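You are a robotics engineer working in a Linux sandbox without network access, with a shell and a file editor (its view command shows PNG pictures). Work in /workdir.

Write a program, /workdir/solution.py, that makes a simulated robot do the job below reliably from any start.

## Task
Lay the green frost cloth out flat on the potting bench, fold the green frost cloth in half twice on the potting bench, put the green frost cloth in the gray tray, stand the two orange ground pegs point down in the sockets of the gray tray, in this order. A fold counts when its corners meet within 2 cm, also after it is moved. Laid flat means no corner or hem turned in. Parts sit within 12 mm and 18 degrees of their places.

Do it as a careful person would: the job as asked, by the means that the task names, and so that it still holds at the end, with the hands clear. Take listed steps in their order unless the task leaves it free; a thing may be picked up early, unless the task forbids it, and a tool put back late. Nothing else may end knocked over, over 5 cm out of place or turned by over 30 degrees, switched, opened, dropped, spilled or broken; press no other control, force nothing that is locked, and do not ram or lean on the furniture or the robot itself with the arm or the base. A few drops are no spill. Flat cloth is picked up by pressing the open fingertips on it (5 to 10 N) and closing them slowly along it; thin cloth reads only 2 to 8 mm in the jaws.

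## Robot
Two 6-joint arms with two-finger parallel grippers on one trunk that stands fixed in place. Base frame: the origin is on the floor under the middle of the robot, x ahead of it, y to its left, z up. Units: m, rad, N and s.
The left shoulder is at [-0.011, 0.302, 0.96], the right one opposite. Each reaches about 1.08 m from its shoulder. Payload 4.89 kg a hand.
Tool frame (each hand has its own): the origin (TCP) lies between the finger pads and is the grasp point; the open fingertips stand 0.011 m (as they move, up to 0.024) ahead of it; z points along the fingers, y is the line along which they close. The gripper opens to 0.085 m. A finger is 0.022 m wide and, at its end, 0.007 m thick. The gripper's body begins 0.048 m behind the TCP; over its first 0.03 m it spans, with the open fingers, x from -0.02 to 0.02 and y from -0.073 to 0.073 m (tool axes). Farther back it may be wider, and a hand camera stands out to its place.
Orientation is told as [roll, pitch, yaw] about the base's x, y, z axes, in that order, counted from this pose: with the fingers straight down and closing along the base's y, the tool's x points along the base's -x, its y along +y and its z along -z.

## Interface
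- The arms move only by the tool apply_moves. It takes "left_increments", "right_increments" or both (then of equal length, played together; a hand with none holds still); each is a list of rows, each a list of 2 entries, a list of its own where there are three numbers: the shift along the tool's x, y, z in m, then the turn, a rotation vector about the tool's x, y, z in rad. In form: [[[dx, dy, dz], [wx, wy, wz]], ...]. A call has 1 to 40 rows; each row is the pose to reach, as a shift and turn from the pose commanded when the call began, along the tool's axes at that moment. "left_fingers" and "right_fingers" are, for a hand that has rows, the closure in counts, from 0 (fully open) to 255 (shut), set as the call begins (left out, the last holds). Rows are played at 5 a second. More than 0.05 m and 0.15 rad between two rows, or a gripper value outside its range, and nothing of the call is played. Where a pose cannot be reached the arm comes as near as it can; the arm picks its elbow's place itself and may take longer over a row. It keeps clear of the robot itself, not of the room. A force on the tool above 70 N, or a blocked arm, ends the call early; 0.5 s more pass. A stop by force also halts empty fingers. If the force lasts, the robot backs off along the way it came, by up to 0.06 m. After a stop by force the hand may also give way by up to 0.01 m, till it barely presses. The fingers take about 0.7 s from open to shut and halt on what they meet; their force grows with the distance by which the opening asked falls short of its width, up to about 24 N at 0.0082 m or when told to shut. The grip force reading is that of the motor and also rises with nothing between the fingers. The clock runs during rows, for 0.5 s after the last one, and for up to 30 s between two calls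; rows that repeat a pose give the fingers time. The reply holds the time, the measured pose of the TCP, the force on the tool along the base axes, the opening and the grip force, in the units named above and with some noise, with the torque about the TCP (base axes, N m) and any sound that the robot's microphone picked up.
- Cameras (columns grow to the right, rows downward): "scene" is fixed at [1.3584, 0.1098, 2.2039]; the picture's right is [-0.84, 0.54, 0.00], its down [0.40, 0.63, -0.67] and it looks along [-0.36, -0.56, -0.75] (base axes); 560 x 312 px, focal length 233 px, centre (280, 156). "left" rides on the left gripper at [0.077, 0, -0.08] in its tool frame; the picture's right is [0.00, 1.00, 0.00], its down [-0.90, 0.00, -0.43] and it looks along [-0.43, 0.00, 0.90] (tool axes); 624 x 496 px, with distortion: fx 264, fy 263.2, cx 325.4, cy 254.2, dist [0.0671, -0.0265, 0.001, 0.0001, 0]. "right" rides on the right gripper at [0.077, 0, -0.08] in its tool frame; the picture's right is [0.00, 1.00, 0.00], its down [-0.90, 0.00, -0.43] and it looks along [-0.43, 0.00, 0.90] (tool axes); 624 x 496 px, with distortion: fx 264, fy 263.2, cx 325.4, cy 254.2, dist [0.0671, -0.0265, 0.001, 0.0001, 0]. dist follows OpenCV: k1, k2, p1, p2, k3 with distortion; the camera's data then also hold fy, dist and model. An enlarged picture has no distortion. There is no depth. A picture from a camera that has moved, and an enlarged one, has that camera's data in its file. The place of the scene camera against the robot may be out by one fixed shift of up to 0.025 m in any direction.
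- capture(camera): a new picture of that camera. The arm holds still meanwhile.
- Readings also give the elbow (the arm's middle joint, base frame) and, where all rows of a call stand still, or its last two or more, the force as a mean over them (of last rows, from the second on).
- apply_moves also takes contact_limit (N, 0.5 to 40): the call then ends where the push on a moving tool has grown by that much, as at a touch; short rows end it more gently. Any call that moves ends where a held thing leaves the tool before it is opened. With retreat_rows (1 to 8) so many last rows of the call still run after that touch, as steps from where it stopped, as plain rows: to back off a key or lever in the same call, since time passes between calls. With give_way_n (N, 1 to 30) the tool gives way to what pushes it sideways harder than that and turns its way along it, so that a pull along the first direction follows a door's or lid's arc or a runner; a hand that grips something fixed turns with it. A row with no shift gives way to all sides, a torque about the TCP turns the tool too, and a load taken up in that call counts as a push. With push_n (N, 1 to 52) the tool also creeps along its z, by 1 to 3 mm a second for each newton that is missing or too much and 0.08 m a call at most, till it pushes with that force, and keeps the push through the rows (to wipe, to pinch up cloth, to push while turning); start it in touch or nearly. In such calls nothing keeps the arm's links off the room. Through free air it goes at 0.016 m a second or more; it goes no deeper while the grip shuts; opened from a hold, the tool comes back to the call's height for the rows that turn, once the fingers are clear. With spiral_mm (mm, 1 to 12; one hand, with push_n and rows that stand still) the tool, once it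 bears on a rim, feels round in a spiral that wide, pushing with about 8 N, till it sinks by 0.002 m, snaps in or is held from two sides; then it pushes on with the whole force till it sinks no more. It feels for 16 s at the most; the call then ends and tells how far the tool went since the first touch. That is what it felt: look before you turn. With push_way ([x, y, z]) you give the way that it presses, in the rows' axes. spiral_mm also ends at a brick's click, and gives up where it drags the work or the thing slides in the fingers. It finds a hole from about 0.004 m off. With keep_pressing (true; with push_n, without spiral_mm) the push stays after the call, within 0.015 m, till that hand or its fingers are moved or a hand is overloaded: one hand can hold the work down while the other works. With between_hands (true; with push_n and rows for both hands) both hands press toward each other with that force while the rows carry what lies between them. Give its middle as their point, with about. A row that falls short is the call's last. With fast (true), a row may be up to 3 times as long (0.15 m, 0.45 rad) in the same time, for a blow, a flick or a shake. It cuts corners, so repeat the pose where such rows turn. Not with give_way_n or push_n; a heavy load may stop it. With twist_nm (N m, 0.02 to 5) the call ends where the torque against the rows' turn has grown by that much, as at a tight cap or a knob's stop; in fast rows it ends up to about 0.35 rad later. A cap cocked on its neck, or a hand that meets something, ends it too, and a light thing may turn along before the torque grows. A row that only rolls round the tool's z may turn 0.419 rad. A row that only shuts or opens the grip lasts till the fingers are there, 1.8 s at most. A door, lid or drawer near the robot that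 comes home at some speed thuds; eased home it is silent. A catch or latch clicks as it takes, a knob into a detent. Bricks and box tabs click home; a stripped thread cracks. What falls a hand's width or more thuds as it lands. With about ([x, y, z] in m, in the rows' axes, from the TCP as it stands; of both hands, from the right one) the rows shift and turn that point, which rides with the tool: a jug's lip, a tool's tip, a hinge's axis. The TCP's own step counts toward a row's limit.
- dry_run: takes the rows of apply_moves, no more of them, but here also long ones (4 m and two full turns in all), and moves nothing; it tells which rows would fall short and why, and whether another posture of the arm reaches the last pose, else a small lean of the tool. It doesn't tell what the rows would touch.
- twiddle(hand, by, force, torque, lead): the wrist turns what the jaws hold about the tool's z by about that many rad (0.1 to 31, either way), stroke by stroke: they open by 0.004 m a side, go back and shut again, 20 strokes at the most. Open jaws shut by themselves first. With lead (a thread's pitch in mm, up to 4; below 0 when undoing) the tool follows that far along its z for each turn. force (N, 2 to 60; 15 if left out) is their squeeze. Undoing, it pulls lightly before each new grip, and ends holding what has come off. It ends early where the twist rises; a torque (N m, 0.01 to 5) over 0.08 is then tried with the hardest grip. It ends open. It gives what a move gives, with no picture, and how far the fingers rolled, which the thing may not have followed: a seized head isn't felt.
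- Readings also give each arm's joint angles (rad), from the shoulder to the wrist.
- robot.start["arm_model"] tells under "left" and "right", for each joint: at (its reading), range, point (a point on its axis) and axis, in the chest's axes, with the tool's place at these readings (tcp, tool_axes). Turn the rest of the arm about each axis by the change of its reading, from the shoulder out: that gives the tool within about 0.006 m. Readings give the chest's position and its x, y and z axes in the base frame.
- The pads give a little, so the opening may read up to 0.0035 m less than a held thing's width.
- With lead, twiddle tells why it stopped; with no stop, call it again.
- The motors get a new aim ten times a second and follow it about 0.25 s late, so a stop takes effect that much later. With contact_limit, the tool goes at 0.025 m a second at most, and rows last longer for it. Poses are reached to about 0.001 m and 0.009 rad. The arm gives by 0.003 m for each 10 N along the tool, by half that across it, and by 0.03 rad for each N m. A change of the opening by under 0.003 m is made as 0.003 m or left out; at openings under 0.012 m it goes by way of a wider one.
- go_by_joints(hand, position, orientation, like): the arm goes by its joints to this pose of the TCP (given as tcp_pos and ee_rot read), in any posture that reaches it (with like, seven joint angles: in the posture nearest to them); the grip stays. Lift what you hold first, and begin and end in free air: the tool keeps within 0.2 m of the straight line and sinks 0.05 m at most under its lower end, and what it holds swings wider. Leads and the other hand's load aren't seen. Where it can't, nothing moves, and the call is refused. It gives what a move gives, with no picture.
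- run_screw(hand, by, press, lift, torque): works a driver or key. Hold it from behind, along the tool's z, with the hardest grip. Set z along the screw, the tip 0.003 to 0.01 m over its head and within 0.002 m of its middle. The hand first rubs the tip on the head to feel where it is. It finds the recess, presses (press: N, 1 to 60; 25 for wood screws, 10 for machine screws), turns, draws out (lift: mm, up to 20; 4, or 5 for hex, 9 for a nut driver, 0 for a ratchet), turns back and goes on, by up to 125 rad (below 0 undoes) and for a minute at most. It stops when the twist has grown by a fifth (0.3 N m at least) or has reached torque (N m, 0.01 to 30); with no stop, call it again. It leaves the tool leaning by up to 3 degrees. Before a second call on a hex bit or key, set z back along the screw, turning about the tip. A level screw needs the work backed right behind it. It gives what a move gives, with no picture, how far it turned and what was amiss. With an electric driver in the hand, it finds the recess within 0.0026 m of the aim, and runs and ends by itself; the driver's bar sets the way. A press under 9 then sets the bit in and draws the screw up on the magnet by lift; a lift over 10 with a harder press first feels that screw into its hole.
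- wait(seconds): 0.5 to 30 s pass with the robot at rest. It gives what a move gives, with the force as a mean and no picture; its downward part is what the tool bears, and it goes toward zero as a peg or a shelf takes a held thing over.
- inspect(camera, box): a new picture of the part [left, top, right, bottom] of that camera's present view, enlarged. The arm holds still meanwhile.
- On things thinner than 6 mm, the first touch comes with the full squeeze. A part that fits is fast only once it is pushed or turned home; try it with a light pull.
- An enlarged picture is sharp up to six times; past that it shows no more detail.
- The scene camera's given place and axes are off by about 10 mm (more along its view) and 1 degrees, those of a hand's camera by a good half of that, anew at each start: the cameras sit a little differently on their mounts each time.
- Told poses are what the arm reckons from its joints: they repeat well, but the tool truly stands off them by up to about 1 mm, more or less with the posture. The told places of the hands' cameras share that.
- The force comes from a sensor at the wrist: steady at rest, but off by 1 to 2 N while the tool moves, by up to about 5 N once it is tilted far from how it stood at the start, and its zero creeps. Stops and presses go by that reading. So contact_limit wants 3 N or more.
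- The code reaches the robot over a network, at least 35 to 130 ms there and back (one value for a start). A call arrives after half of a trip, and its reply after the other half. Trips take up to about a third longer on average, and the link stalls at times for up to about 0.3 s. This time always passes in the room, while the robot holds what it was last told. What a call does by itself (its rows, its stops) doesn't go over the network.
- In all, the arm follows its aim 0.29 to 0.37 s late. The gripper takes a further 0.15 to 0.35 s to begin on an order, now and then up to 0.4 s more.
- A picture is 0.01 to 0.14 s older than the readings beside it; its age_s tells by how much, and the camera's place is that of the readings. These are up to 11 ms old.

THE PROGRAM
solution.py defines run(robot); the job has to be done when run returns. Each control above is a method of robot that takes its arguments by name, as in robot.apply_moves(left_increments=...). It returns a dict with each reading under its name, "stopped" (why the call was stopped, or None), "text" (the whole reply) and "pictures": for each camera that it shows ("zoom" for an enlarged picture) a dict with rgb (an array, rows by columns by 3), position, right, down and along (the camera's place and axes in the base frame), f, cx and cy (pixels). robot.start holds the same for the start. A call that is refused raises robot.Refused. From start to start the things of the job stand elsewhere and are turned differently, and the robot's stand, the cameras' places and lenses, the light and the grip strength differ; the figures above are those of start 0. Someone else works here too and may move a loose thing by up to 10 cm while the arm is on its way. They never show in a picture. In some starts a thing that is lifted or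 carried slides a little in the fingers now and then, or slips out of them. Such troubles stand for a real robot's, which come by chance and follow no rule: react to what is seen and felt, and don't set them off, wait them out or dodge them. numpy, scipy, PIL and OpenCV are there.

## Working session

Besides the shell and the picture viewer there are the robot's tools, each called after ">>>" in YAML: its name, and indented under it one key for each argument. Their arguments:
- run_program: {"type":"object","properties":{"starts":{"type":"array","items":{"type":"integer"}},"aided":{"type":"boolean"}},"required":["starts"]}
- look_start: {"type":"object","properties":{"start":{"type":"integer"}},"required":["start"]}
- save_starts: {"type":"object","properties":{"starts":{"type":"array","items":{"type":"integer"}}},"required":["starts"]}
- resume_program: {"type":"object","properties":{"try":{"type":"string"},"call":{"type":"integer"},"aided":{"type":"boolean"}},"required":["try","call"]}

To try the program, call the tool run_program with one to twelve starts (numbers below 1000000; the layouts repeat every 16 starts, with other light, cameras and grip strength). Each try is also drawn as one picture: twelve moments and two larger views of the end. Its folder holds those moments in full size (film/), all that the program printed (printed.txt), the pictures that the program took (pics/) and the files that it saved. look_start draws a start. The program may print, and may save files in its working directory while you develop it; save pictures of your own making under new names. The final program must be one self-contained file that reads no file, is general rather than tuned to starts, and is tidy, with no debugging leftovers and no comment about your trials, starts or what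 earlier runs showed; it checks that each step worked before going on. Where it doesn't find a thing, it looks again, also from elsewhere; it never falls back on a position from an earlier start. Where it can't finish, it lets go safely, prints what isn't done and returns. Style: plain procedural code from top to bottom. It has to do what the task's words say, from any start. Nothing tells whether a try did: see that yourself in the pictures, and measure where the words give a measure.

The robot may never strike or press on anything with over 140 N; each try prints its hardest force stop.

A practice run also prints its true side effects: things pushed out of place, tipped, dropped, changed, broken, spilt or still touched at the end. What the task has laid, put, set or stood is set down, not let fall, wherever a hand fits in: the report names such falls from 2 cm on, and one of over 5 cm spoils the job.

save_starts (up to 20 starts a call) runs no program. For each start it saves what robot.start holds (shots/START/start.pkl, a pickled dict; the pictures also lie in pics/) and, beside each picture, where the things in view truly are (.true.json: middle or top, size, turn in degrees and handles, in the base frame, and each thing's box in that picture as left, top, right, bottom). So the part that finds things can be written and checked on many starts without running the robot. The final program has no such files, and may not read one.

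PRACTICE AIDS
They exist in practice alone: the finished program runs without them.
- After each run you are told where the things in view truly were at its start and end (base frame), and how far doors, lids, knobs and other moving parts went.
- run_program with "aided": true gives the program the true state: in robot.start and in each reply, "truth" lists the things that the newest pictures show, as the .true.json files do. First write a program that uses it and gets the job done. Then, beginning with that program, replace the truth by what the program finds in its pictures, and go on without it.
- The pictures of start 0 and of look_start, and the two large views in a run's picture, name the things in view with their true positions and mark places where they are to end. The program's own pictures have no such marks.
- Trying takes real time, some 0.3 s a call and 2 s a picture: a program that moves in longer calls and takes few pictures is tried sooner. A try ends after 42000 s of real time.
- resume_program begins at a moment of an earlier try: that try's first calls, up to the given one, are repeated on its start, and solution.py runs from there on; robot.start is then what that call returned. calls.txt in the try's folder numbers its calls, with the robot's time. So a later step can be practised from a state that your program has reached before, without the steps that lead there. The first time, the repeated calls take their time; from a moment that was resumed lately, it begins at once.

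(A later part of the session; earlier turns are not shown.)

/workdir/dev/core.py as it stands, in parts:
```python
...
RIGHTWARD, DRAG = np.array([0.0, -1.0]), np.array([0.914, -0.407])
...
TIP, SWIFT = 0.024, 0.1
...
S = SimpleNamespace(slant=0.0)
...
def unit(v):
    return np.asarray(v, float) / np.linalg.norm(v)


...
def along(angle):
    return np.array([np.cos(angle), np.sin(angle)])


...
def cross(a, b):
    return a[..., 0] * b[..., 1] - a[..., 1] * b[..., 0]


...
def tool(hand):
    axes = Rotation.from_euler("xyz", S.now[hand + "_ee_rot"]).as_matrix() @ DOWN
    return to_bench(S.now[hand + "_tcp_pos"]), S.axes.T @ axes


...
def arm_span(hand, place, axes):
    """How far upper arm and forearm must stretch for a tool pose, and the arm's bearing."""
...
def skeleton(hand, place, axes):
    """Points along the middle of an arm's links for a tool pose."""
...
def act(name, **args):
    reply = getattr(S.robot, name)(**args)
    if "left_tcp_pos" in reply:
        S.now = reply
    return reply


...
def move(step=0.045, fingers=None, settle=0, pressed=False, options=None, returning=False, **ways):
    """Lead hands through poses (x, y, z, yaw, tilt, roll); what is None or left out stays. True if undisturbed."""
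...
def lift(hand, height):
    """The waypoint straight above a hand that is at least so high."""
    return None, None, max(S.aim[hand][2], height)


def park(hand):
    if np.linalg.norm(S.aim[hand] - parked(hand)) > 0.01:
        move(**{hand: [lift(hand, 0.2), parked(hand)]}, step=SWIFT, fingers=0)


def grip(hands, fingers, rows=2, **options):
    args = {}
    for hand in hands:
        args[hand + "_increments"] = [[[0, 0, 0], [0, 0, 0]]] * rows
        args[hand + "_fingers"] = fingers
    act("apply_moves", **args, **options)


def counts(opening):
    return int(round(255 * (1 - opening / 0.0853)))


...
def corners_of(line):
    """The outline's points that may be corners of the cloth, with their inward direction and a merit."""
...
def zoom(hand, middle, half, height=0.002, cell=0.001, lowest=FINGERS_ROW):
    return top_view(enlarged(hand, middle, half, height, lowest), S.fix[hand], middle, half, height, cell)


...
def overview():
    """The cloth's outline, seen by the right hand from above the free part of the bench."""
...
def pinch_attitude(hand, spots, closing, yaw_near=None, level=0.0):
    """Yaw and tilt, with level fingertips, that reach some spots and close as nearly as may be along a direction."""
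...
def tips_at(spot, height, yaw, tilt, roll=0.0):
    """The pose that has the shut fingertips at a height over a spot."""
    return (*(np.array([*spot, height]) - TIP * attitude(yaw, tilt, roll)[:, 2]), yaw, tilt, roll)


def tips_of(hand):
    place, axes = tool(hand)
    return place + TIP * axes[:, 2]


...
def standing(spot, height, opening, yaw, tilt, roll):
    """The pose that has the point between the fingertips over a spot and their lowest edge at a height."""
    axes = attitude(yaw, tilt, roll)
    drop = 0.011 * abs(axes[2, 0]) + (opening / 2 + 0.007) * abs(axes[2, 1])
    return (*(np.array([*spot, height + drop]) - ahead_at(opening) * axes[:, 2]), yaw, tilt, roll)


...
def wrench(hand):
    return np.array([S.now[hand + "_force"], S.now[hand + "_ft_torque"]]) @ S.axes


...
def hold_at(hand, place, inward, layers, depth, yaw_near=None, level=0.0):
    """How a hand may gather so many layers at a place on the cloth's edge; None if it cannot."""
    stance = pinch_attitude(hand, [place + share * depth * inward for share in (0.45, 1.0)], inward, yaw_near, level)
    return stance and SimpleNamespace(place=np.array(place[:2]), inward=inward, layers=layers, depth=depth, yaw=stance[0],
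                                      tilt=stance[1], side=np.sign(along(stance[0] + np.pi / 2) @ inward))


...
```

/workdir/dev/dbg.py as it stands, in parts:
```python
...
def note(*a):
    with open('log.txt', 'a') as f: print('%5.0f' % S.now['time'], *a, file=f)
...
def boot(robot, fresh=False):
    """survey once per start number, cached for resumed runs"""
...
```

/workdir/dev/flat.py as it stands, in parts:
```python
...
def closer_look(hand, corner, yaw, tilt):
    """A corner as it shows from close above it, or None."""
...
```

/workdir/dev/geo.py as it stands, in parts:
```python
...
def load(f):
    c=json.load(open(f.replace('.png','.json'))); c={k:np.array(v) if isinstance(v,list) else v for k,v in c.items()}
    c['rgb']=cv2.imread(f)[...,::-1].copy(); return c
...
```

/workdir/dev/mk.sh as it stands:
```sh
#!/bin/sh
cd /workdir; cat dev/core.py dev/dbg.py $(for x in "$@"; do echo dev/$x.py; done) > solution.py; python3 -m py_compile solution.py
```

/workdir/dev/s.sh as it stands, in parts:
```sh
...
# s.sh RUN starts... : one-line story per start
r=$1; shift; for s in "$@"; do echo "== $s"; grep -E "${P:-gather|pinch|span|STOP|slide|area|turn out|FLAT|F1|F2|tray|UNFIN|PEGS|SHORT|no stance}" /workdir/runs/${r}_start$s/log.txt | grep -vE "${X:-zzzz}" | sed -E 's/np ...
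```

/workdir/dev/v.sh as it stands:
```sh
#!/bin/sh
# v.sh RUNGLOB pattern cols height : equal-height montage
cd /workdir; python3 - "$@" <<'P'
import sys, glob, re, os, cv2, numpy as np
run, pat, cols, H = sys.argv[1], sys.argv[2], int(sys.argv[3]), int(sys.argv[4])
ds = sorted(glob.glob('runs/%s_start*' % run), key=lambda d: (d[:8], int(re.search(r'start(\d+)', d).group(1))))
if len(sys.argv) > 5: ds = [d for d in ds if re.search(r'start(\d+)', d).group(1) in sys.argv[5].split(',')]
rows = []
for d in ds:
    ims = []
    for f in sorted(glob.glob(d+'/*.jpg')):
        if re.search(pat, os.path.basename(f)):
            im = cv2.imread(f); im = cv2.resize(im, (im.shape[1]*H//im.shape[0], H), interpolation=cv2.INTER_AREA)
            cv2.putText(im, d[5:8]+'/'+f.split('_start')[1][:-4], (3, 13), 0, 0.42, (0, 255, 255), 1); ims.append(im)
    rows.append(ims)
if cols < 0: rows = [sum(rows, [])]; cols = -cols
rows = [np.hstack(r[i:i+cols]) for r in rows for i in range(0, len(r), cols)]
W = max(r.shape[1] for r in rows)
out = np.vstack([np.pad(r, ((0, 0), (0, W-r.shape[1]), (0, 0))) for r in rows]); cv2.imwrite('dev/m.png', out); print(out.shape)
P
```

View /workdir/dev/m.png

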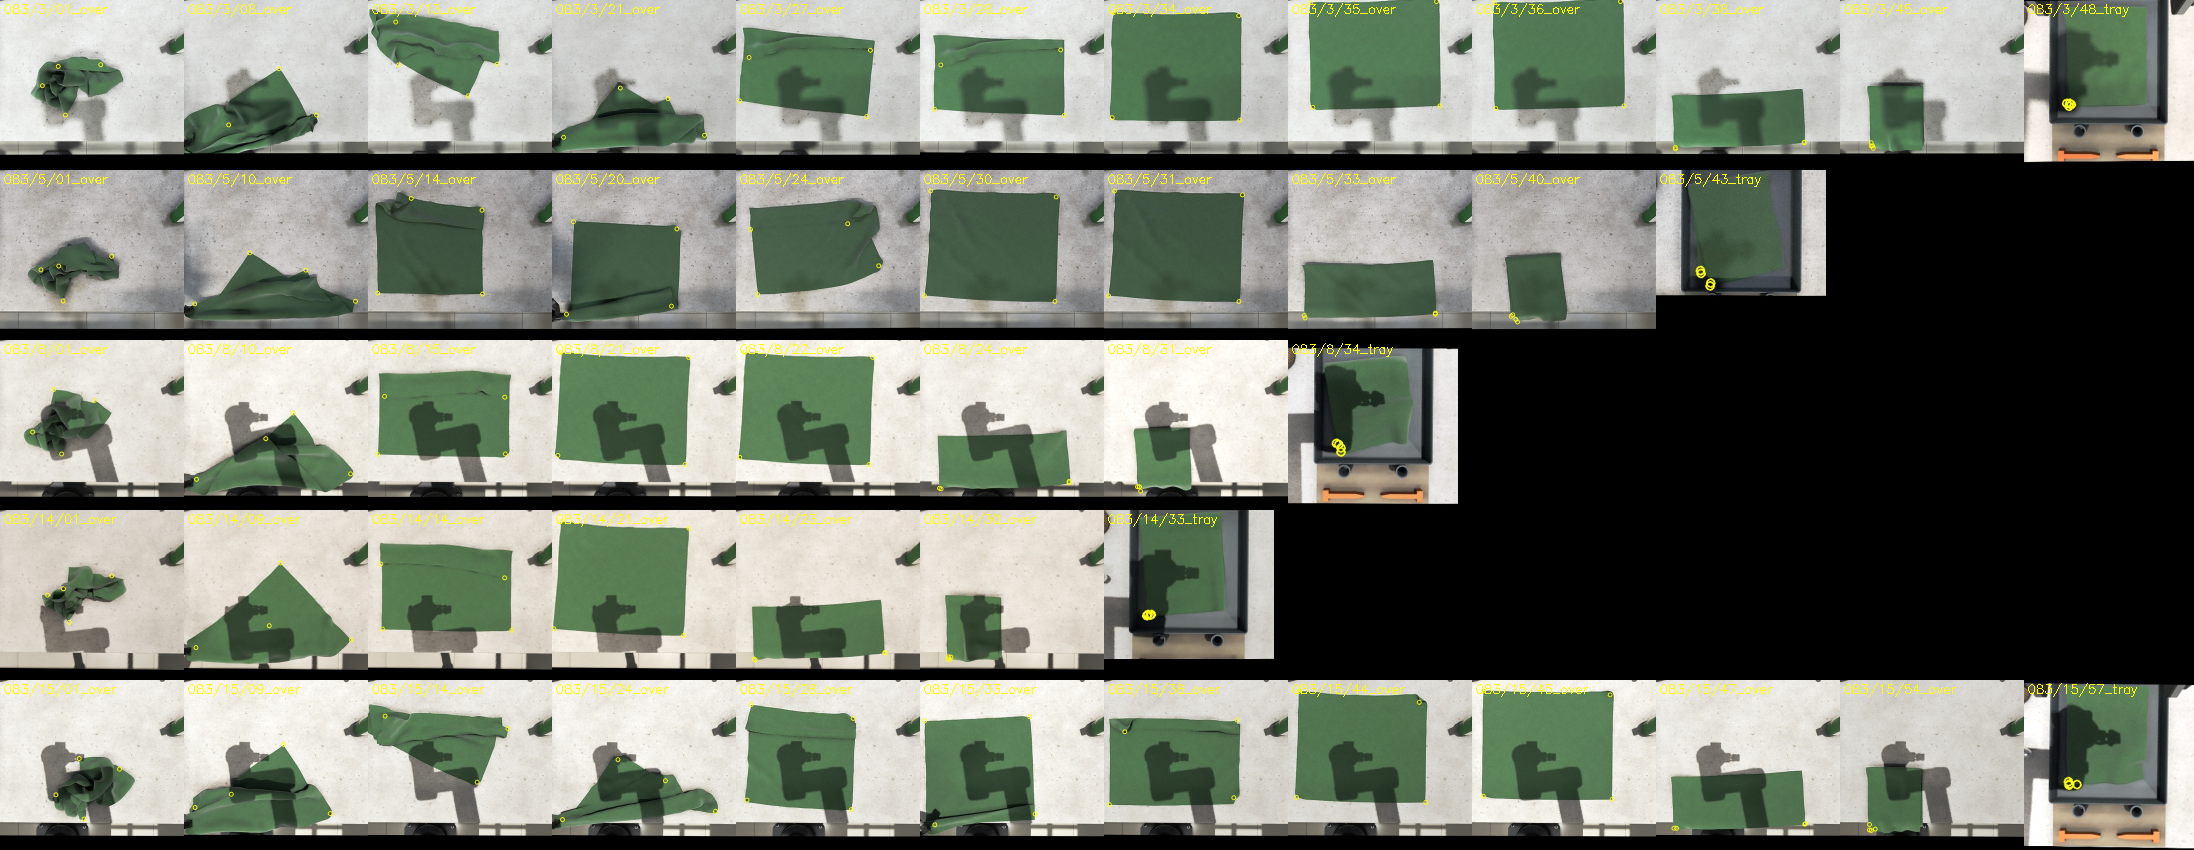

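```bash
cd /workdir; for s in 2 3 5 8 14 15; do echo == $s; grep -A22 -m1 FOLD runs/083_start$s/log.txt | grep -E "before|scoop|span|look|by |   in|rel|F2|SHORT" | cut -c1-210 | sed -E 's/np.float64//g; s/ +/ /g'; done; grep -h brink runs/083_start{2,3,5,8,14,15}/log.txt | cut -c1-22 | tr '\n' ' '; dev/v.sh 083 'rel|low' 6 260 2,3,5,8,14,15
```

```text
== 2
 504 scoop left [-0.295 -0.228] beyond 0.017 0.9 0.0
 504 before K [[-308,-217,-5],[-303,-218,-4],[-284,-671,1],[-284,-667,3]] d [ 5. 454. 4. 451.]
 517 scooped 0.0019 k0(4,1,-19) k1(-1,1,-3)
 526 picked span 0.146
 533 span 0.140 [(0.0019, 'k0(8,0,-19) k1(-1,0,-2)'), (0.0024, '')]
 543 look K [[-182,-241,168],[-189,-257,161],[-305,-294,-10],[-304,-296,-5]] d [ 19. 210. 5. 219.]
 546 rel open 0.28 [[-294,-248,25],[-294,-263,15],[-305,-294,-10],[-304,-296,-5]]
 546 in k0(6,0,-19) k1(-2,-1,-4) k2(-28,-11,27) k3(-29,-6,26) | 
 559 F2 K [[-303,-245,-11],[-301,-256,0],[-305,-294,-11],[-305,-296,-4]] max3 52 max2 51
== 3
 412 scoop left [-0.294 -0.228] beyond 0.019 0.9 0.0
 412 before K [[-284,-666,4],[-286,-666,1],[-302,-218,-9],[-307,-218,0]] d [ 4. 448. 10. 449.]
 427 scooped 0.0026 k2(2,1,-12) k3(4,-0,-19)
 436 picked span 0.153
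 444 span 0.152 [(0.0026, 'k2(1,1,-12) k3(7,-0,-19)'), (0.0026, '')]
 455 by left 160 157 [-0.132 -0.146 0.197] -0.2545
 455 by right 326 173 [-0.19 -0.428 0.279] -0.2555
 455 look K [[-297,-264,-12],[-286,-259,-16],[-185,-252,166],[-181,-242,167]] d [ 13. 209. 11. 215.]
 458 rel open 0.25 [[-298,-264,-11],[-288,-259,-16],[-295,-271,21],[-292,-261,24]]
 458 in k0(5,-30,3) k1(17,-31,8) k2(-0,-0,-12) k3(8,-1,-19) | 
 471 F2 K [[-297,-264,-12],[-286,-259,-16],[-305,-266,-6],[-297,-259,-14]] max3 23 max2 20
 480 scoop left [-0.294 -0.275] beyond 0.021 0.9 0.0
 480 before K [[-297,-264,-12],[-286,-259,-16],[-305,-266,-6],[-297,-259,-14]] d [13. 23. 13. 5.]
 493 scooped 0.0038 k0(-3,1,-13) k1(-10,1,-11) k2(5,-1,-22) k3(1,1,-26)
 500 in 0.0038 k0(-3,1,-13) k1(-10,2,-10) k2(6,-1,-21) k3(2,1,-25)
== 5
 376 scoop left [-0.294 -0.221] beyond 0.016 0.9 0.0
 376 before K [[-287,-663,3],[-291,-663,1],[-295,-207,-3],[-304,-210,-7]] d [ 4. 456. 10. 454.]
 391 scooped 0.0024 k2(-8,1,-4) k3(5,-0,-11)
 401 picked span 0.161
 409 span 0.161 [(0.002, 'k2(-11,0,-4) k3(8,0,-13)'), (0.0024, '')]
 420 by left 164 164 [-0.128 -0.142 0.197] -0.2841
 420 by right 326 172 [-0.19 -0.437 0.282] -0.283
 420 look K [[-298,-288,3],[-295,-293,-13],[-191,-262,166],[-179,-245,162]] d [ 17. 209. 21. 203.]
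 424 rel open 0.26 [[-298,-288,2],[-295,-293,-13],[-300,-310,19],[-289,-292,22]]
 424 in k0(6,-21,-7) k1(7,-29,7) k2(-11,1,-5) k3(8,0,-13) | 
 437 F2 K [[-298,-287,0],[-293,-292,-14],[-318,-309,-27],[-309,-303,-40]] max3 44 max2 30
 448 scoop left [-0.294 -0.303] beyond 0.034 0.9 0.0
 448 before K [[-298,-287,0],[-293,-292,-14],[-318,-309,-27],[-309,-303,-40]] d [16. 33. 17. 44.]
 462 scooped 0.0032 k0(-8,-1,-14) k1(-3,1,-12) k2(36,-1,-21) k3(38,11,-22)
 469 in 0.0032 k0(-8,-1,-13) k1(-3,-0,-13) k2(35,-6,-22) k3(37,7,-24)
== 8
 281 scoop left [-0.295 -0.229] beyond 0.019 0.9 0.0
 281 before K [[-305,-218,-9],[-307,-224,4],[-286,-669,5],[-281,-669,3]] d [ 14. 446. 5. 451.]
 296 scooped 0.0025 k0(2,1,-10) k1(5,0,-17)
 305 picked span 0.150
 314 span 0.154 [(0.0025, 'k0(0,1,-10) k1(8,-0,-18)'), (0.0025, '')]
 325 by left 140 160 [-0.13 -0.159 0.187] -0.2645
 325 by right 324 178 [-0.188 -0.428 0.292] -0.2655
 325 look K [[-187,-253,165],[-181,-242,166],[-303,-274,-10],[-301,-267,-7]] d [ 13. 217. 8. 207.]
 328 rel open 0.24 [[-296,-282,22],[-292,-271,25],[-303,-274,-11],[-302,-268,-7]]
 328 in k0(-2,0,-10) k1(8,-0,-17) k2(1,-31,3) k3(6,-31,-3) | 
 337 SHORT {'left': (array([-0.35, 0.12, 0.27]), array([-0.45 , 0.54309133, 0.36 , 0. , 0. , 0. ]))} ["left hand out of reach, approached as far as the arm can: row 9 (r
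 340 F2 K [[-315,-278,-25],[-300,-274,-33],[-300,-273,-12],[-300,-267,-8]] max3 26 max2 19
 348 scoop left [-0.295 -0.283] beyond 0.030 0.9 0.0
 348 before K [[-315,-278,-25],[-300,-274,-33],[-300,-273,-12],[-300,-267,-8]] d [17. 21. 7. 25.]
 361 scooped 0.0043 k0(17,16,-24) k1(-0,2,-5) k2(4,1,-16) k3(-5,1,-15)
== 14
 259 scoop left [-0.296 -0.229] beyond 0.019 0.9 0.0
 259 before K [[-308,-214,-14],[-311,-217,-8],[-285,-668,3],[-287,-670,1]] d [ 7. 452. 3. 457.]
 273 scooped 0.0022 k0(4,0,-20) k1(4,0,-23)
 282 picked span 0.149
 292 span 0.151 [(0.0022, 'k0(1,0,-18) k1(6,-1,-23)'), (0.0015, '')]
 302 by left 163 157 [-0.138 -0.143 0.19 ] -0.2475
 302 by right 323 179 [-0.191 -0.427 0.284] -0.246
 302 look K [[-187,-247,171],[-183,-240,171],[-301,-258,-9],[-300,-250,-11]] d [ 8. 216. 8. 214.]
 306 rel open 0.25 [[-300,-261,26],[-297,-254,28],[-302,-258,-9],[-301,-250,-10]]
 306 in k0(-0,-0,-19) k1(6,-0,-23) k2(3,-29,1) k3(9,-33,-3) | 
 318 F2 K [[-310,-255,-7],[-307,-247,-6],[-301,-258,-10],[-300,-250,-12]] max3 13 max2 13
 327 scoop left [-0.296 -0.267] beyond 0.019 0.9 0.0
 327 before K [[-310,-255,-7],[-307,-247,-6],[-301,-258,-10],[-300,-250,-12]] d [ 9. 13. 8. 12.]
 340 scooped 0.0041 k0(3,-0,-24) k1(-5,0,-25) k2(2,1,-14) k3(-5,2,-16)
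 348 in 0.0041 k0(4,-2,-23) k1(-4,0,-27) k2(2,0,-15) k3(-4,1,-16)
== 15
 544 scoop left [-0.297 -0.226] beyond 0.015 0.9 0.0
 544 before K [[-289,-671,2],[-291,-668,1],[-305,-213,-8],[-305,-222,-7]] d [ 4. 455. 9. 450.]
 558 scooped 0.0022 k2(-1,0,-16) k3(4,-1,-16)
 568 picked span 0.151
 576 span 0.150 [(0.0022, 'k2(-5,-0,-15) k3(5,-1,-17)'), (0.0022, '')]
 587 by left 168 158 [-0.136 -0.142 0.195] -0.251
 587 by right 322 183 [-0.193 -0.419 0.282] -0.249
 587 look K [[-309,-273,-10],[-293,-254,-17],[-190,-253,172],[-185,-246,167]] d [ 26. 215. 10. 218.]
 591 rel open 0.24 [[-311,-273,-11],[-296,-253,-16],[-303,-265,25],[-295,-257,23]]
 591 in k0(-13,-27,9) k1(12,-32,6) k2(-5,1,-16) k3(6,-0,-16) | 
 601 SHORT {'left': (array([-0.3 , 0.19, 0.28]), array([-0.45 , 0.5941266, 0.36 , 0. , 0. , 0. ]))} ["left hand out of reach, approached as far as the arm can: row 10 (row 10
 604 F2 K [[-308,-273,-15],[-292,-253,-18],[-313,-259,-4],[-311,-253,-4]] max3 26 max2 26
 612 scoop left [-0.297 -0.27 ] beyond 0.022 0.9 0.0
 612 before K [[-308,-273,-15],[-292,-253,-18],[-313,-259,-4],[-311,-253,-4]] d [26. 26. 6. 23.]
 628 scooped 0.0037 k0(16,0,-10) k1(-11,1,-11) k2(5,-1,-26) k3(1,1,-25)
 635 in 0.0037 k0(16,1,-10) k1(-11,1,-12) k2(5,-1,-26) k3(2,1,-27)
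    7 brink -0.2844 [-     6 brink -0.2831 [-     7 brink -0.2833 [-     6 brink -0.2837 [-     7 brink -0.2852 [-     7 brink -0.2858 [- (1560, 986, 3)
```

View /workdir/dev/m.png

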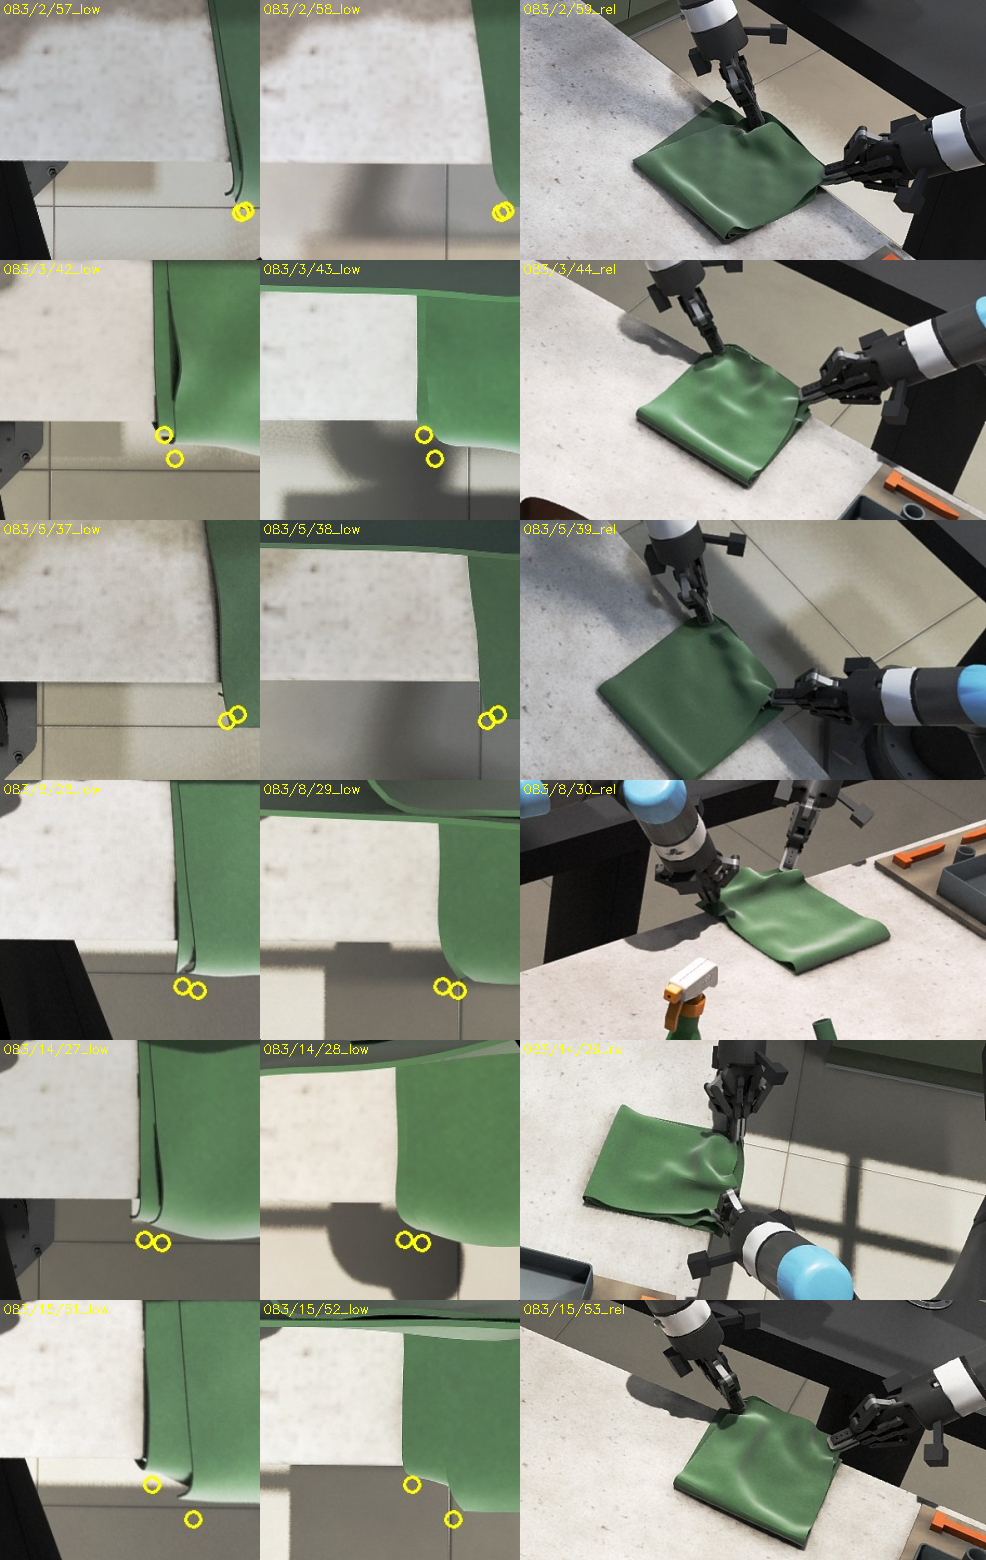

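```bash
cd /workdir; for s in 2 3 5 8 14 15 10; do echo == $s; grep -E "FOLD|FLAT" runs/083_start$s/log.txt | cut -c1-120; done; grep -A8 "FOLD" runs/083_start10/log.txt | cut -c1-170; ls runs/083_start5 | tr '\n' ' '; ls runs/083_start5/pics | wc -l
```

```text
== 2
  449 FLAT box [[-210,-177],[168,-190],[156,-639],[-212,-637]] sides [378. 449. 368. 460.] gaps [4, 11, 5, 6] dent 12 ar
  499 FOLD box [[-307,-212],[-122,-212],[-100,-659],[-287,-672]] sides [184. 448. 187. 461.] gaps [7, 0, 4, 5] dent 11 a
  559 FOLD box [[-299,-245],[-88,-258],[-87,-451],[-310,-498]] sides [212. 192. 228. 253.] gaps [3, 3, 2, 30] dent 26 ar
== 3
  359 FLAT box [[-173,-228],[202,-224],[219,-678],[-158,-682]] sides [375. 454. 376. 455.] gaps [8, 7, 11, 5] dent 7 are
  407 FOLD box [[-307,-212],[-120,-206],[-98,-661],[-287,-671]] sides [187. 456. 190. 460.] gaps [8, 2, 4, 5] dent 7 are
  471 FOLD box [[-302,-257],[-89,-249],[-88,-438],[-309,-445]] sides [213. 189. 221. 187.] gaps [7, 0, 3, 8] dent 13 are
== 5
  322 FLAT box [[-225,-169],[143,-194],[131,-638],[-246,-624]] sides [369. 445. 377. 456.] gaps [0, 5, 4, 3] dent 9 area
  371 FOLD box [[-302,-207],[-117,-208],[-103,-655],[-290,-668]] sides [185. 448. 188. 461.] gaps [7, 2, 3, 5] dent 10 a
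  437 FOLD box [[-316,-290],[-94,-267],[-79,-455],[-324,-487]] sides [223. 189. 248. 197.] gaps [19, 2, 2, 20] dent 16 a
== 8
  225 FLAT box [[-204,-161],[168,-184],[156,-633],[-225,-617]] sides [373. 449. 382. 456.] gaps [5, 5, 10, 5] dent 11 ar
  276 FOLD box [[-298,-218],[-123,-211],[-110,-657],[-289,-675]] sides [175. 446. 180. 457.] gaps [1, 2, 3, 3] dent 15 a
  340 FOLD box [[-292,-267],[-98,-254],[-95,-444],[-306,-456]] sides [195. 190. 211. 190.] gaps [3, 5, 1, 1] dent 14 are
== 14
  203 FLAT box [[-203,-154],[170,-182],[148,-628],[-227,-609]] sides [374. 447. 376. 456.] gaps [3, 3, 5, 5] dent 10 are
  254 FOLD box [[-303,-212],[-125,-206],[-100,-655],[-288,-669]] sides [178. 450. 188. 457.] gaps [2, 3, 4, 4] dent 10 a
  318 FOLD box [[-310,-244],[-85,-240],[-92,-433],[-309,-435]] sides [224. 193. 217. 191.] gaps [7, 2, 4, 7] dent 9 area
== 15
  489 FLAT box [[-199,-186],[174,-191],[170,-644],[-206,-638]] sides [373. 453. 376. 452.] gaps [6, 4, 7, 2] dent 6 area
  538 FOLD box [[-304,-213],[-125,-205],[-103,-661],[-293,-672]] sides [179. 456. 190. 460.] gaps [2, 2, 5, 4] dent 11 a
  604 FOLD box [[-323,-249],[-93,-246],[-97,-435],[-309,-439]] sides [229. 189. 211. 191.] gaps [14, 1, 2, 9] dent 11 ar
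== 10
  668 FLAT box [[-211,-193],[161,-186],[176,-637],[-193,-648]] sides [373. 451. 369. 455.] gaps [4, 6, 5, 6] dent 7 area
  714 FOLD box [[-309,-208],[-119,-207],[-100,-659],[-288,-669]] sides [189. 452. 187. 461.] gaps [7, 3, 2, 4] dent 8 ar
  714 FOLD box [[-309,-208],[-119,-207],[-100,-659],[-288,-669]] sides [189. 452. 187. 461.] gaps [7, 3, 2, 4] dent 8 area 0.499
  719    scoop left [-0.295 -0.226] beyond 0.019 0.7 0.0
  719    before K [[-308,-216,2],[-292,-222,-17],[-287,-670,1],[-281,-660,13]] d [ 26. 448.  17. 445.]
  733    scooped 0.0016 k0(1,0,-15) k1(-5,25,25)
  733 RESULT False
01_over.jpg 02_close.jpg 03_tail.jpg 04_tail.jpg 05_tail.jpg 06_tail.jpg 07_close.jpg 08_close.jpg 09_hang.jpg 10_over.jpg 11_close.jpg 12_hang.jpg 13_away.jpg 14_over.jpg 15_close.jpg 16_close.jpg 17_close.jpg 18_close.jpg 19_hang.jpg 20_over.jpg 21_close.jpg 22_hang.jpg 23_away.jpg 24_over.jpg 25_close.jpg 26_close.jpg 27_close.jpg 28_hang.jpg 29_away.jpg 30_over.jpg 31_over.jpg 32_hang.jpg 33_over.jpg 34_close.jpg 35_close.jpg 36_hang.jpg 37_low.jpg 38_low.jpg 39_rel.jpg 40_over.jpg 41_close.jpg 42_hung.jpg 43_tray.jpg 44_stack.jpg 44_stack.pkl calls.txt film film.png log.txt pics printed.txt solution.py 96
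```

```bash
cd /workdir; ls runs/083_start5/pics | tail -22 | tr '\n' ' '; cat runs/083_start5/pics/$(ls runs/083_start5/pics | grep json | tail -6 | head -1) | head -c 700; echo; tail -60 runs/083_start5/calls.txt | head -32 | cut -c1-150
```

```text
227_zoom.json 227_zoom.png 236_zoom.json 236_zoom.png 240_zoom.json 240_zoom.png 241_zoom.json 241_zoom.png 243_zoom.json 243_zoom.png 251_zoom.json 251_zoom.png 254_zoom.json 254_zoom.png 256_zoom.json 256_zoom.png 267_zoom.json 267_zoom.png 273_zoom.json 273_zoom.png 275_zoom.json 275_zoom.png {"position": [0.6922, -0.2487, 1.3194], "right": [-0.0044, 1.0, 0.0011], "down": [0.8573, 0.0032, 0.5149], "along": [0.5148, 0.0032, -0.8573], "f": 313.6, "cx": 332.9, "cy": 307.4, "age_s": 0.102}
175 368.0 s apply_moves
176 370.8 s apply_moves
177 370.9 s inspect
178 372.9 s apply_moves
179 376.0 s apply_moves
180 376.1 s inspect
181 376.2 s dry_run
182 379.4 s apply_moves
183 382.3 s apply_moves
184 384.9 s apply_moves
185 386.7 s apply_moves
186 388.5 s apply_moves
187 390.3 s apply_moves
188 391.4 s apply_moves
189 394.2 s apply_moves
190 394.2 s inspect
191 396.0 s apply_moves
192 397.7 s apply_moves
193 398.6 s apply_moves
194 400.8 s apply_moves
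195 403.3 s apply_moves
196 407.0 s apply_moves
197 409.2 s apply_moves
198 409.3 s inspect
199 411.7 s apply_moves
200 416.9 s apply_moves
201 420.1 s apply_moves
202 420.1 s inspect
203 420.2 s inspect
204 423.6 s apply_moves
205 423.7 s inspect
206 425.9 s apply_moves
```

```bash
cd /workdir; cat > dev/t13.py <<'E'
import sys, json, pickle, re, glob, cv2, numpy as np
from scipy.spatial.transform import Rotation
run = sys.argv[1]; ims = []
for s in sys.argv[2:]:
    d = 'runs/%s_start%s/' % (run, s); c = pickle.load(open('dev/cal/%s.pkl' % s, 'rb')); A = Rotation.from_euler('z', c['yaw']).as_matrix()
    log = open(d + 'log.txt').read()
    box = np.array(eval(re.findall(r'FOLD box (\S+)', log)[1])) / 1000
    rel = np.array(eval(re.findall(r'rel open \S+ (\S+)', log)[0])) / 1000
    rj = cv2.imread(glob.glob(d + '*_rel.jpg')[0])
    best = min((np.abs(cv2.imread(f).astype(int) - rj).mean(), f) for f in glob.glob(d + 'pics/*zoom.png') if cv2.imread(f).shape == rj.shape)[1]
    j = json.load(open(best[:-3] + 'json')); R = np.array([j['right'], j['down'], j['along']]).T
    # top view at z=0.004
    xs, ys = np.meshgrid(np.arange(-0.36, -0.02, 0.0008), np.arange(-0.54, -0.2, 0.0008))
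    P = (np.dstack([xs, ys, np.full_like(xs, 0.004)]) @ A.T + c['origin'] - j['position']) @ R
    px = np.dstack([j['cx'] + j['f'] * P[..., 0] / P[..., 2], j['cy'] + j['f'] * P[..., 1] / P[..., 2]]).astype(np.float32)
    im = cv2.remap(cv2.imread(best), px, None, cv2.INTER_CUBIC)
    f = lambda p: (int((p[0] + 0.36) / 0.0008), int((p[1] + 0.54) / 0.0008))
    for a, b in zip(box, np.roll(box, 1, 0)): cv2.line(im, f(a), f(b), (0, 0, 255), 1)
    cv2.line(im, f((-0.2845, -0.54)), f((-0.2845, -0.2)), (255, 0, 0), 1)
    for k in rel: cv2.circle(im, f(k), 3, (0, 255, 255), 1)
    im = im.transpose(1, 0, 2)[::-1, ::-1].copy(); cv2.putText(im, s, (3, 15), 0, 0.5, (0, 0, 255), 1); ims.append(im)
cv2.imwrite('dev/m.png', np.hstack(ims))
E
python3 dev/t13.py 083 5 8 14 15
```

```text
(no output)
```

View /workdir/dev/m.png

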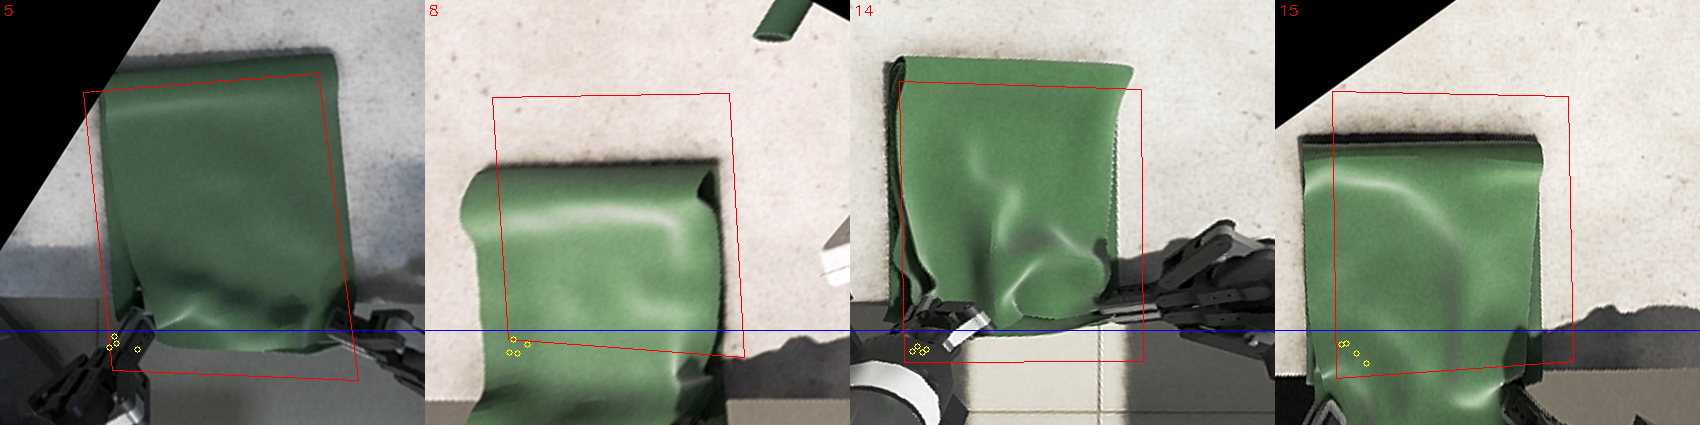

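```bash
cd /workdir; dev/v.sh 083 'over' 13 150 0,1; grep -E "slide" runs/083_start[01]/log.txt | cut -c10-110 | head -12
```

```text
(600, 2106, 3)
start0/log.txt:  606    slide [ 0.002 -0.407] [ 0.089 -0.01 ] [-2.6, 0.4, 3.8]
start0/log.txt:  617    slide [ 0.078 -0.412] [ 0.037 -0.005] [-3.1, 1.4, 2.9]
start1/log.txt:  314    slide [-0.065 -0.416] [ 0.154 -0.001] [-2.6, 3.1, 7.3]
start1/log.txt:  324    slide [ 0.079 -0.404] [ 0.055 -0.004] [-1.7, 1.8, 4.9]
start1/log.txt:  334    slide [ 0.075 -0.606] [ 0.05 -0.  ] [-2.6, 1.8, 6.8]
start1/log.txt:  432    slide [-0.074 -0.403] [ 0.161 -0.014] [-1.0, 2.2, 4.0]
start1/log.txt:  442    slide [-0.06  -0.407] [ 0.156 -0.009] [0.0, 0.5, 1.9]
start1/log.txt:  453    slide [-0.039 -0.407] [ 0.149 -0.009] [-1.0, 1.5, 2.0]
start1/log.txt:  474    slide [ 0.002 -0.405] [ 0.117 -0.011] [-2.7, 3.1, 7.4]
start1/log.txt:  495    slide [ 0.094 -0.418] [ 0.034 -0.004] [-1.8, 2.3, 4.3]
start1/log.txt:  516    slide [ 0.074 -0.605] [ 0.051 -0.001] [-2.3, 2.7, 6.3]
start1/log.txt:  526    slide [ 0.095 -0.224] [ 0.03  -0.002] [-1.3, 2.2, 3.9]
```

View /workdir/dev/m.png

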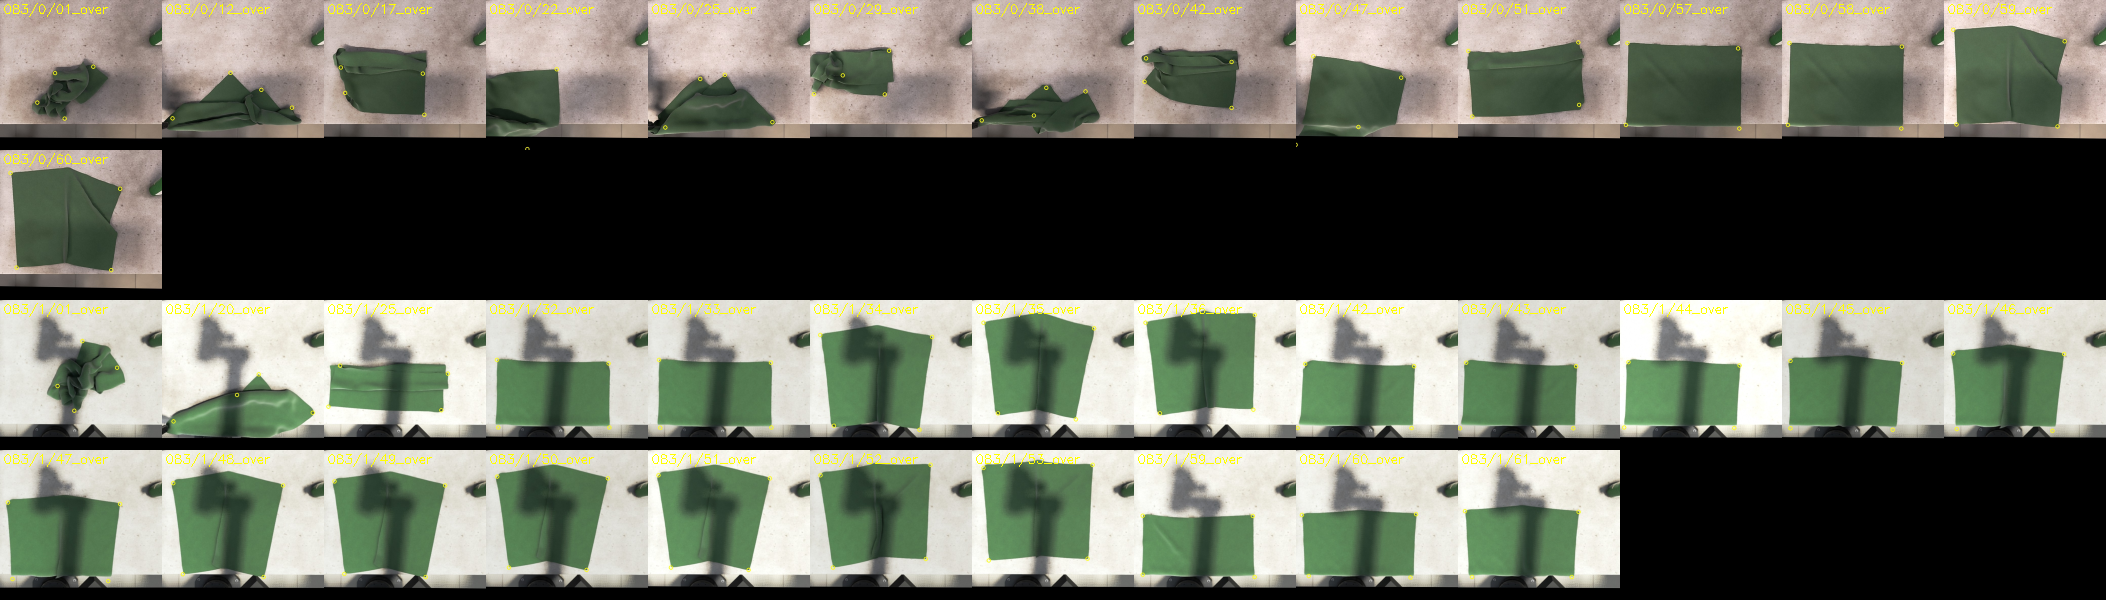

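```bash
cd /workdir; for s in 1 9 11 15; do echo == $s; grep -B1 -A1 "force on the tool" runs/083_start$s/log.txt | grep -v "^--" | grep -vE "over open|area" | sed -E 's/stopped in //; s/the force on the tool//; s/ +/ /g' | cut -c1-120; done; grep -nE " (17[6-9]|180|22[2-5]|42[7-9]|43[0-3])\.[0-9] s" runs/083_start1/calls.txt | cut -d: -f2 | tr '\n' ';'
```

```text
== 1
 165 pinch right 0.016 0.0 k2 37
 180 STOP row 1 (right hand): passed its limit at 79 N (the readings are from after the
 180 pinch right 0.021 0.0021 k2 20
 225 STOP row 1 (right hand): passed its limit at 79 N (the readings are from after the
 231 pinch right 0.016 0.0023 k3 15
 351 STOP row 2 (right hand): passed its limit at 115 N (the readings are from after th
 351 pinch right 0.016 0.0 k2 25
 366 STOP row 1 (right hand): passed its limit at 97 N (the readings are from after the
 366 pinch right 0.021 0.0023 k2 14
 432 STOP row 7 (right hand): passed its limit at 84 N (the readings are from after the
 432 slide [-0.074 -0.403] [ 0.161 -0.014] [-1.0, 2.2, 4.0]
 442 STOP row 7 (right hand): passed its limit at 70 N (the readings are from after the
 442 slide [-0.06 -0.407] [ 0.156 -0.009] [0.0, 0.5, 1.9]
 453 STOP row 9 (right hand): passed its limit at 70 N (the readings are from after the
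 453 slide [-0.039 -0.407] [ 0.149 -0.009] [-1.0, 1.5, 2.0]
 543 STOP row 1 (right hand): passed its limit at 95 N (the readings are from after the
 543 pinch right 0.016 0.0032 k3 14
 611 STOP row 6 (right hand): passed its limit at 81 N (the readings are from after the
 611 slide [-0.086 -0.405] [ 0.175 -0.012] [-0.5, 1.5, 3.4]
 621 STOP row 7 (right hand): passed its limit at 72 N (the readings are from after the
 621 slide [-0.057 -0.402] [ 0.17 -0.014] [-0.2, 1.5, 2.5]
== 9
 237 STOP row 1 (right hand): passed its limit at 74 N (the readings are from after the
 239 pinch right 0.016 0.0019 k3 24
 491 pinch right 0.016 0.0015 k0 17
 508 STOP row 1 (right hand): passed its limit at 84 N (the readings are from after the
 508 pinch right 0.015 0.0019 k0 6
== 11
 29 STOP row 1 (right hand): passed its limit at 84 N (the readings are from after the
 35 pinch right 0.016 0.0019 k2 66
== 15
 278 STOP row 3 (right hand): passed its limit at 84 N (the readings are from after the
 278 pinch right 0.016 0.0011 k2 22
 406 STOP row 1 (right hand): passed its limit at 82 N (the readings are from after the
 406 pinch right 0.016 0.003 k1 28
99 176.6 s apply_moves;100 178.1 s apply_moves;101 179.5 s apply_moves;121 223.2 s apply_moves;122 224.9 s apply_moves;227 428.9 s apply_moves;228 430.5 s apply_moves;229 432.3 s apply_moves;230 433.6 s apply_moves;
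```

```bash
cd /workdir; cat > dev/x28.py <<'E'


def compliance(hand, place, axes):
    links = skeleton(hand, place, axes); side = np.array([*along(arm_span(hand, place, axes)[1] + np.pi / 2), 0]); tip = place + TIP * axes[:, 2]
    J = [np.cross(ax, tip - p) / np.sqrt(k) for ax, p, k in (((0, 0, 1), links[0], 2000), (side, links[0], 2000), (side, links[30], 2000), (side, links[40], 500), (unit(links[60] - links[50]), links[60], 500))]
    return np.array(J).T @ np.array(J) * 1000


def fine_pinch(hand, hold, roll, tag, stage=0.004, press=0.002):
    spot, stance = hold.place + hold.depth * hold.inward, (hold.yaw, hold.tilt, roll * hold.side)
    wide = 0.042
    move(**{hand: [lift(hand, 0.1)] + [tips_at(spot, z, *stance) for z in (0.08, 0.015)]}, fingers=counts(wide), settle=3)
    zero = wrench(hand)
    move(**{hand: [tips_at(spot, -0.015, *stance)]}, step=0.01, options={"contact_limit": 4})
    C = compliance(hand, *tool(hand)); i3 = np.array([*hold.inward, 0])
    note(tag, 'spot', spot.round(3), 'r %.2f' % np.linalg.norm(spot - S.shoulder[hand][:2]), 'in', hold.inward.round(2), np.round(stance, 2), 'Czz %.3f Czi %.3f' % (C[2, 2], C[2] @ i3), 'tipz %.4f' % tips_of(hand)[2], (wrench(hand) - zero)[0].round(0))
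    p0 = tool(hand)[0]; up = tool(hand)[1][2]
    act('apply_moves', **{hand + '_increments': [[(up * -press).tolist(), [0, 0, 0]]] * 2}); out = []
    for opening in [None, *np.arange(wide - stage, 0.008, -stage)]:
        if opening: grip([hand], counts(opening), rows=1)
        f = (wrench(hand) - zero)[0]; d = (tool(hand)[0] - p0) * 1000
        out.append('%.0f: F%.0f,%.0f d%.1f,%.1f' % (S.now[hand + '_opening'] * 1000, f @ i3, f[2], d @ i3, d[2]))
        if S.now['stopped']: break
    note('   ', ' | '.join(out))
    move(**{hand: [lift(hand, 0.08)]}, fingers=counts(0.05))


def run(robot):
    boot(robot); park('left')
    line = overview()
    corner = max(filter(usable, corners_of(line)), key=lambda c: c.merit)
    base = S.shoulder['right'][:2]
    spot = np.array([-0.2, -0.66]) if N == 1 else np.array([-0.22, -0.62])
    for a in (0.78, -0.78) if N == 1 else (0.78,):
        hold = hold_at('right', spot, along(a), 1, 0.016)
        if hold: fine_pinch('right', hold, 0.07, 'bare')
    if N == 1:
        for a in (0.0, np.pi):
            start = np.array([-0.07, -0.66]) if 0 else base + 0.4 * along(-0.42)
            stance = pinch_attitude('right', [start], RIGHTWARD)
            move(right=[lift('right', 0.1)] + [standing(start, z, 0.0, *stance, 0.0) for z in (0.08, 0.015)], fingers=255, settle=3); zero = wrench('right')
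            move(right=[standing(start, -0.004, 0.0, *stance, 0.0)], step=0.012, options={"contact_limit": 4})
            C = compliance('right', *tool('right')); out = []
            move(right=[(None, None, S.aim['right'][2] - 0.002)])
            for _ in range(4):
                out.append(str((wrench('right') - zero)[0].round(0)))
                if not move(right=[(*(S.aim['right'][:2] + 0.012 * along(a)),)], pressed=True): break
            note('slide', start.round(3), a, stance, C[2].round(3), ' '.join(out), (wrench('right') - zero)[0].round(0))
            move(right=[lift('right', 0.08)])
    else:
        hold = hold_at('right', corner.place, corner.inward, 1, 0.016)
        corner = closer_look('right', corner, hold.yaw, hold.tilt)
        hold = hold_at('right', corner.place, corner.inward, 1, 0.016)
        fine_pinch('right', hold, 0.07, 'cloth')
E
dev/mk.sh flat fold x28
```

```text
(no output)
```

>>> run_program:
  starts: [1,11]
  aided: true

```text
start 1: the program ran to its end; ended at 63 s after 42 calls; force stops 1, the hardest at 70 N; side effects: none; picture: runs/084_start1/film.png
truly, at the start (base frame, m): green frost cloth middle [0.34, -0.665, 0.82], its own corners [[0.395, -0.575, 0.801], [0.279, -0.554, 0.814], [0.28, -0.793, 0.806], [0.451, -0.769, 0.801]], 28% lying open; potting bench top [1.04, -0.459, 0.8], turned -135.0 degrees; gray tray top [0.752, -0.399, 0.817], turned -135.0 degrees; orange ground peg middle [0.64, -0.19, 0.82], turned 135.0 degrees; orange ground peg middle [0.544, -0.286, 0.82], turned -45.0 degrees
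truly, at the end (base frame, m): green frost cloth middle [0.34, -0.665, 0.82], its own corners [[0.395, -0.575, 0.801], [0.279, -0.554, 0.814], [0.28, -0.793, 0.806], [0.451, -0.769, 0.801]], 28% lying open; gray tray top [0.752, -0.399, 0.817], turned -135.0 degrees; orange ground peg middle [0.64, -0.19, 0.82], turned 135.0 degrees; orange ground peg middle [0.544, -0.286, 0.82], turned -45.0 degrees; small spray bottle middle [0.237, -0.993, 0.912], turned 65.0 degrees

start 11: the program ran to its end; ended at 44 s after 28 calls; force stops 1, the hardest at 78 N; side effects: none; picture: runs/084_start11/film.png
truly, at the start (base frame, m): green frost cloth middle [0.374, -0.087, 0.828], its own corners [[0.309, 0.017, 0.801], [0.263, -0.108, 0.814], [0.476, -0.192, 0.801], [0.367, -0.023, 0.859]], 17% lying open; potting bench top [0.76, 0.46, 0.8], turned -90.0 degrees; gray tray top [0.514, 0.3, 0.817], turned -90.0 degrees; orange ground peg middle [0.287, 0.368, 0.82], turned 180.0 degrees; orange ground peg middle [0.287, 0.232, 0.82], turned 0.0 degrees; pouch top middle [0.819, 0.343, 0.927]; gray tray middle [0.501, 0.3, 0.838], turned -90.0 degrees; small spray bottle middle [0.57, -0.485, 0.912], turned 110.0 degrees; mycorrhizae pouch middle [0.759, 0.378, 0.854], turned -121.0 degrees; frost kit board middle [0.462, 0.3, 0.806], turned -90.0 degrees; ball of twine middle [0.612, 0.514, 0.835], turned -90.0 degrees; potting scoop middle [0.5, 0.57, 0.821], turned -80.0 degrees
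truly, at the end (base frame, m): green frost cloth middle [0.376, -0.09, 0.826], its own corners [[0.308, 0.017, 0.801], [0.262, -0.108, 0.814], [0.472, -0.211, 0.801], [0.38, -0.03, 0.864]], 18% lying open; potting bench top [0.76, 0.46, 0.8], turned -90.0 degrees; gray tray top [0.514, 0.3, 0.817], turned -90.0 degrees; orange ground peg middle [0.287, 0.368, 0.82], turned 180.0 degrees; orange ground peg middle [0.287, 0.232, 0.82], turned 0.0 degrees; small spray bottle middle [0.57, -0.485, 0.912], turned 110.0 degrees
```

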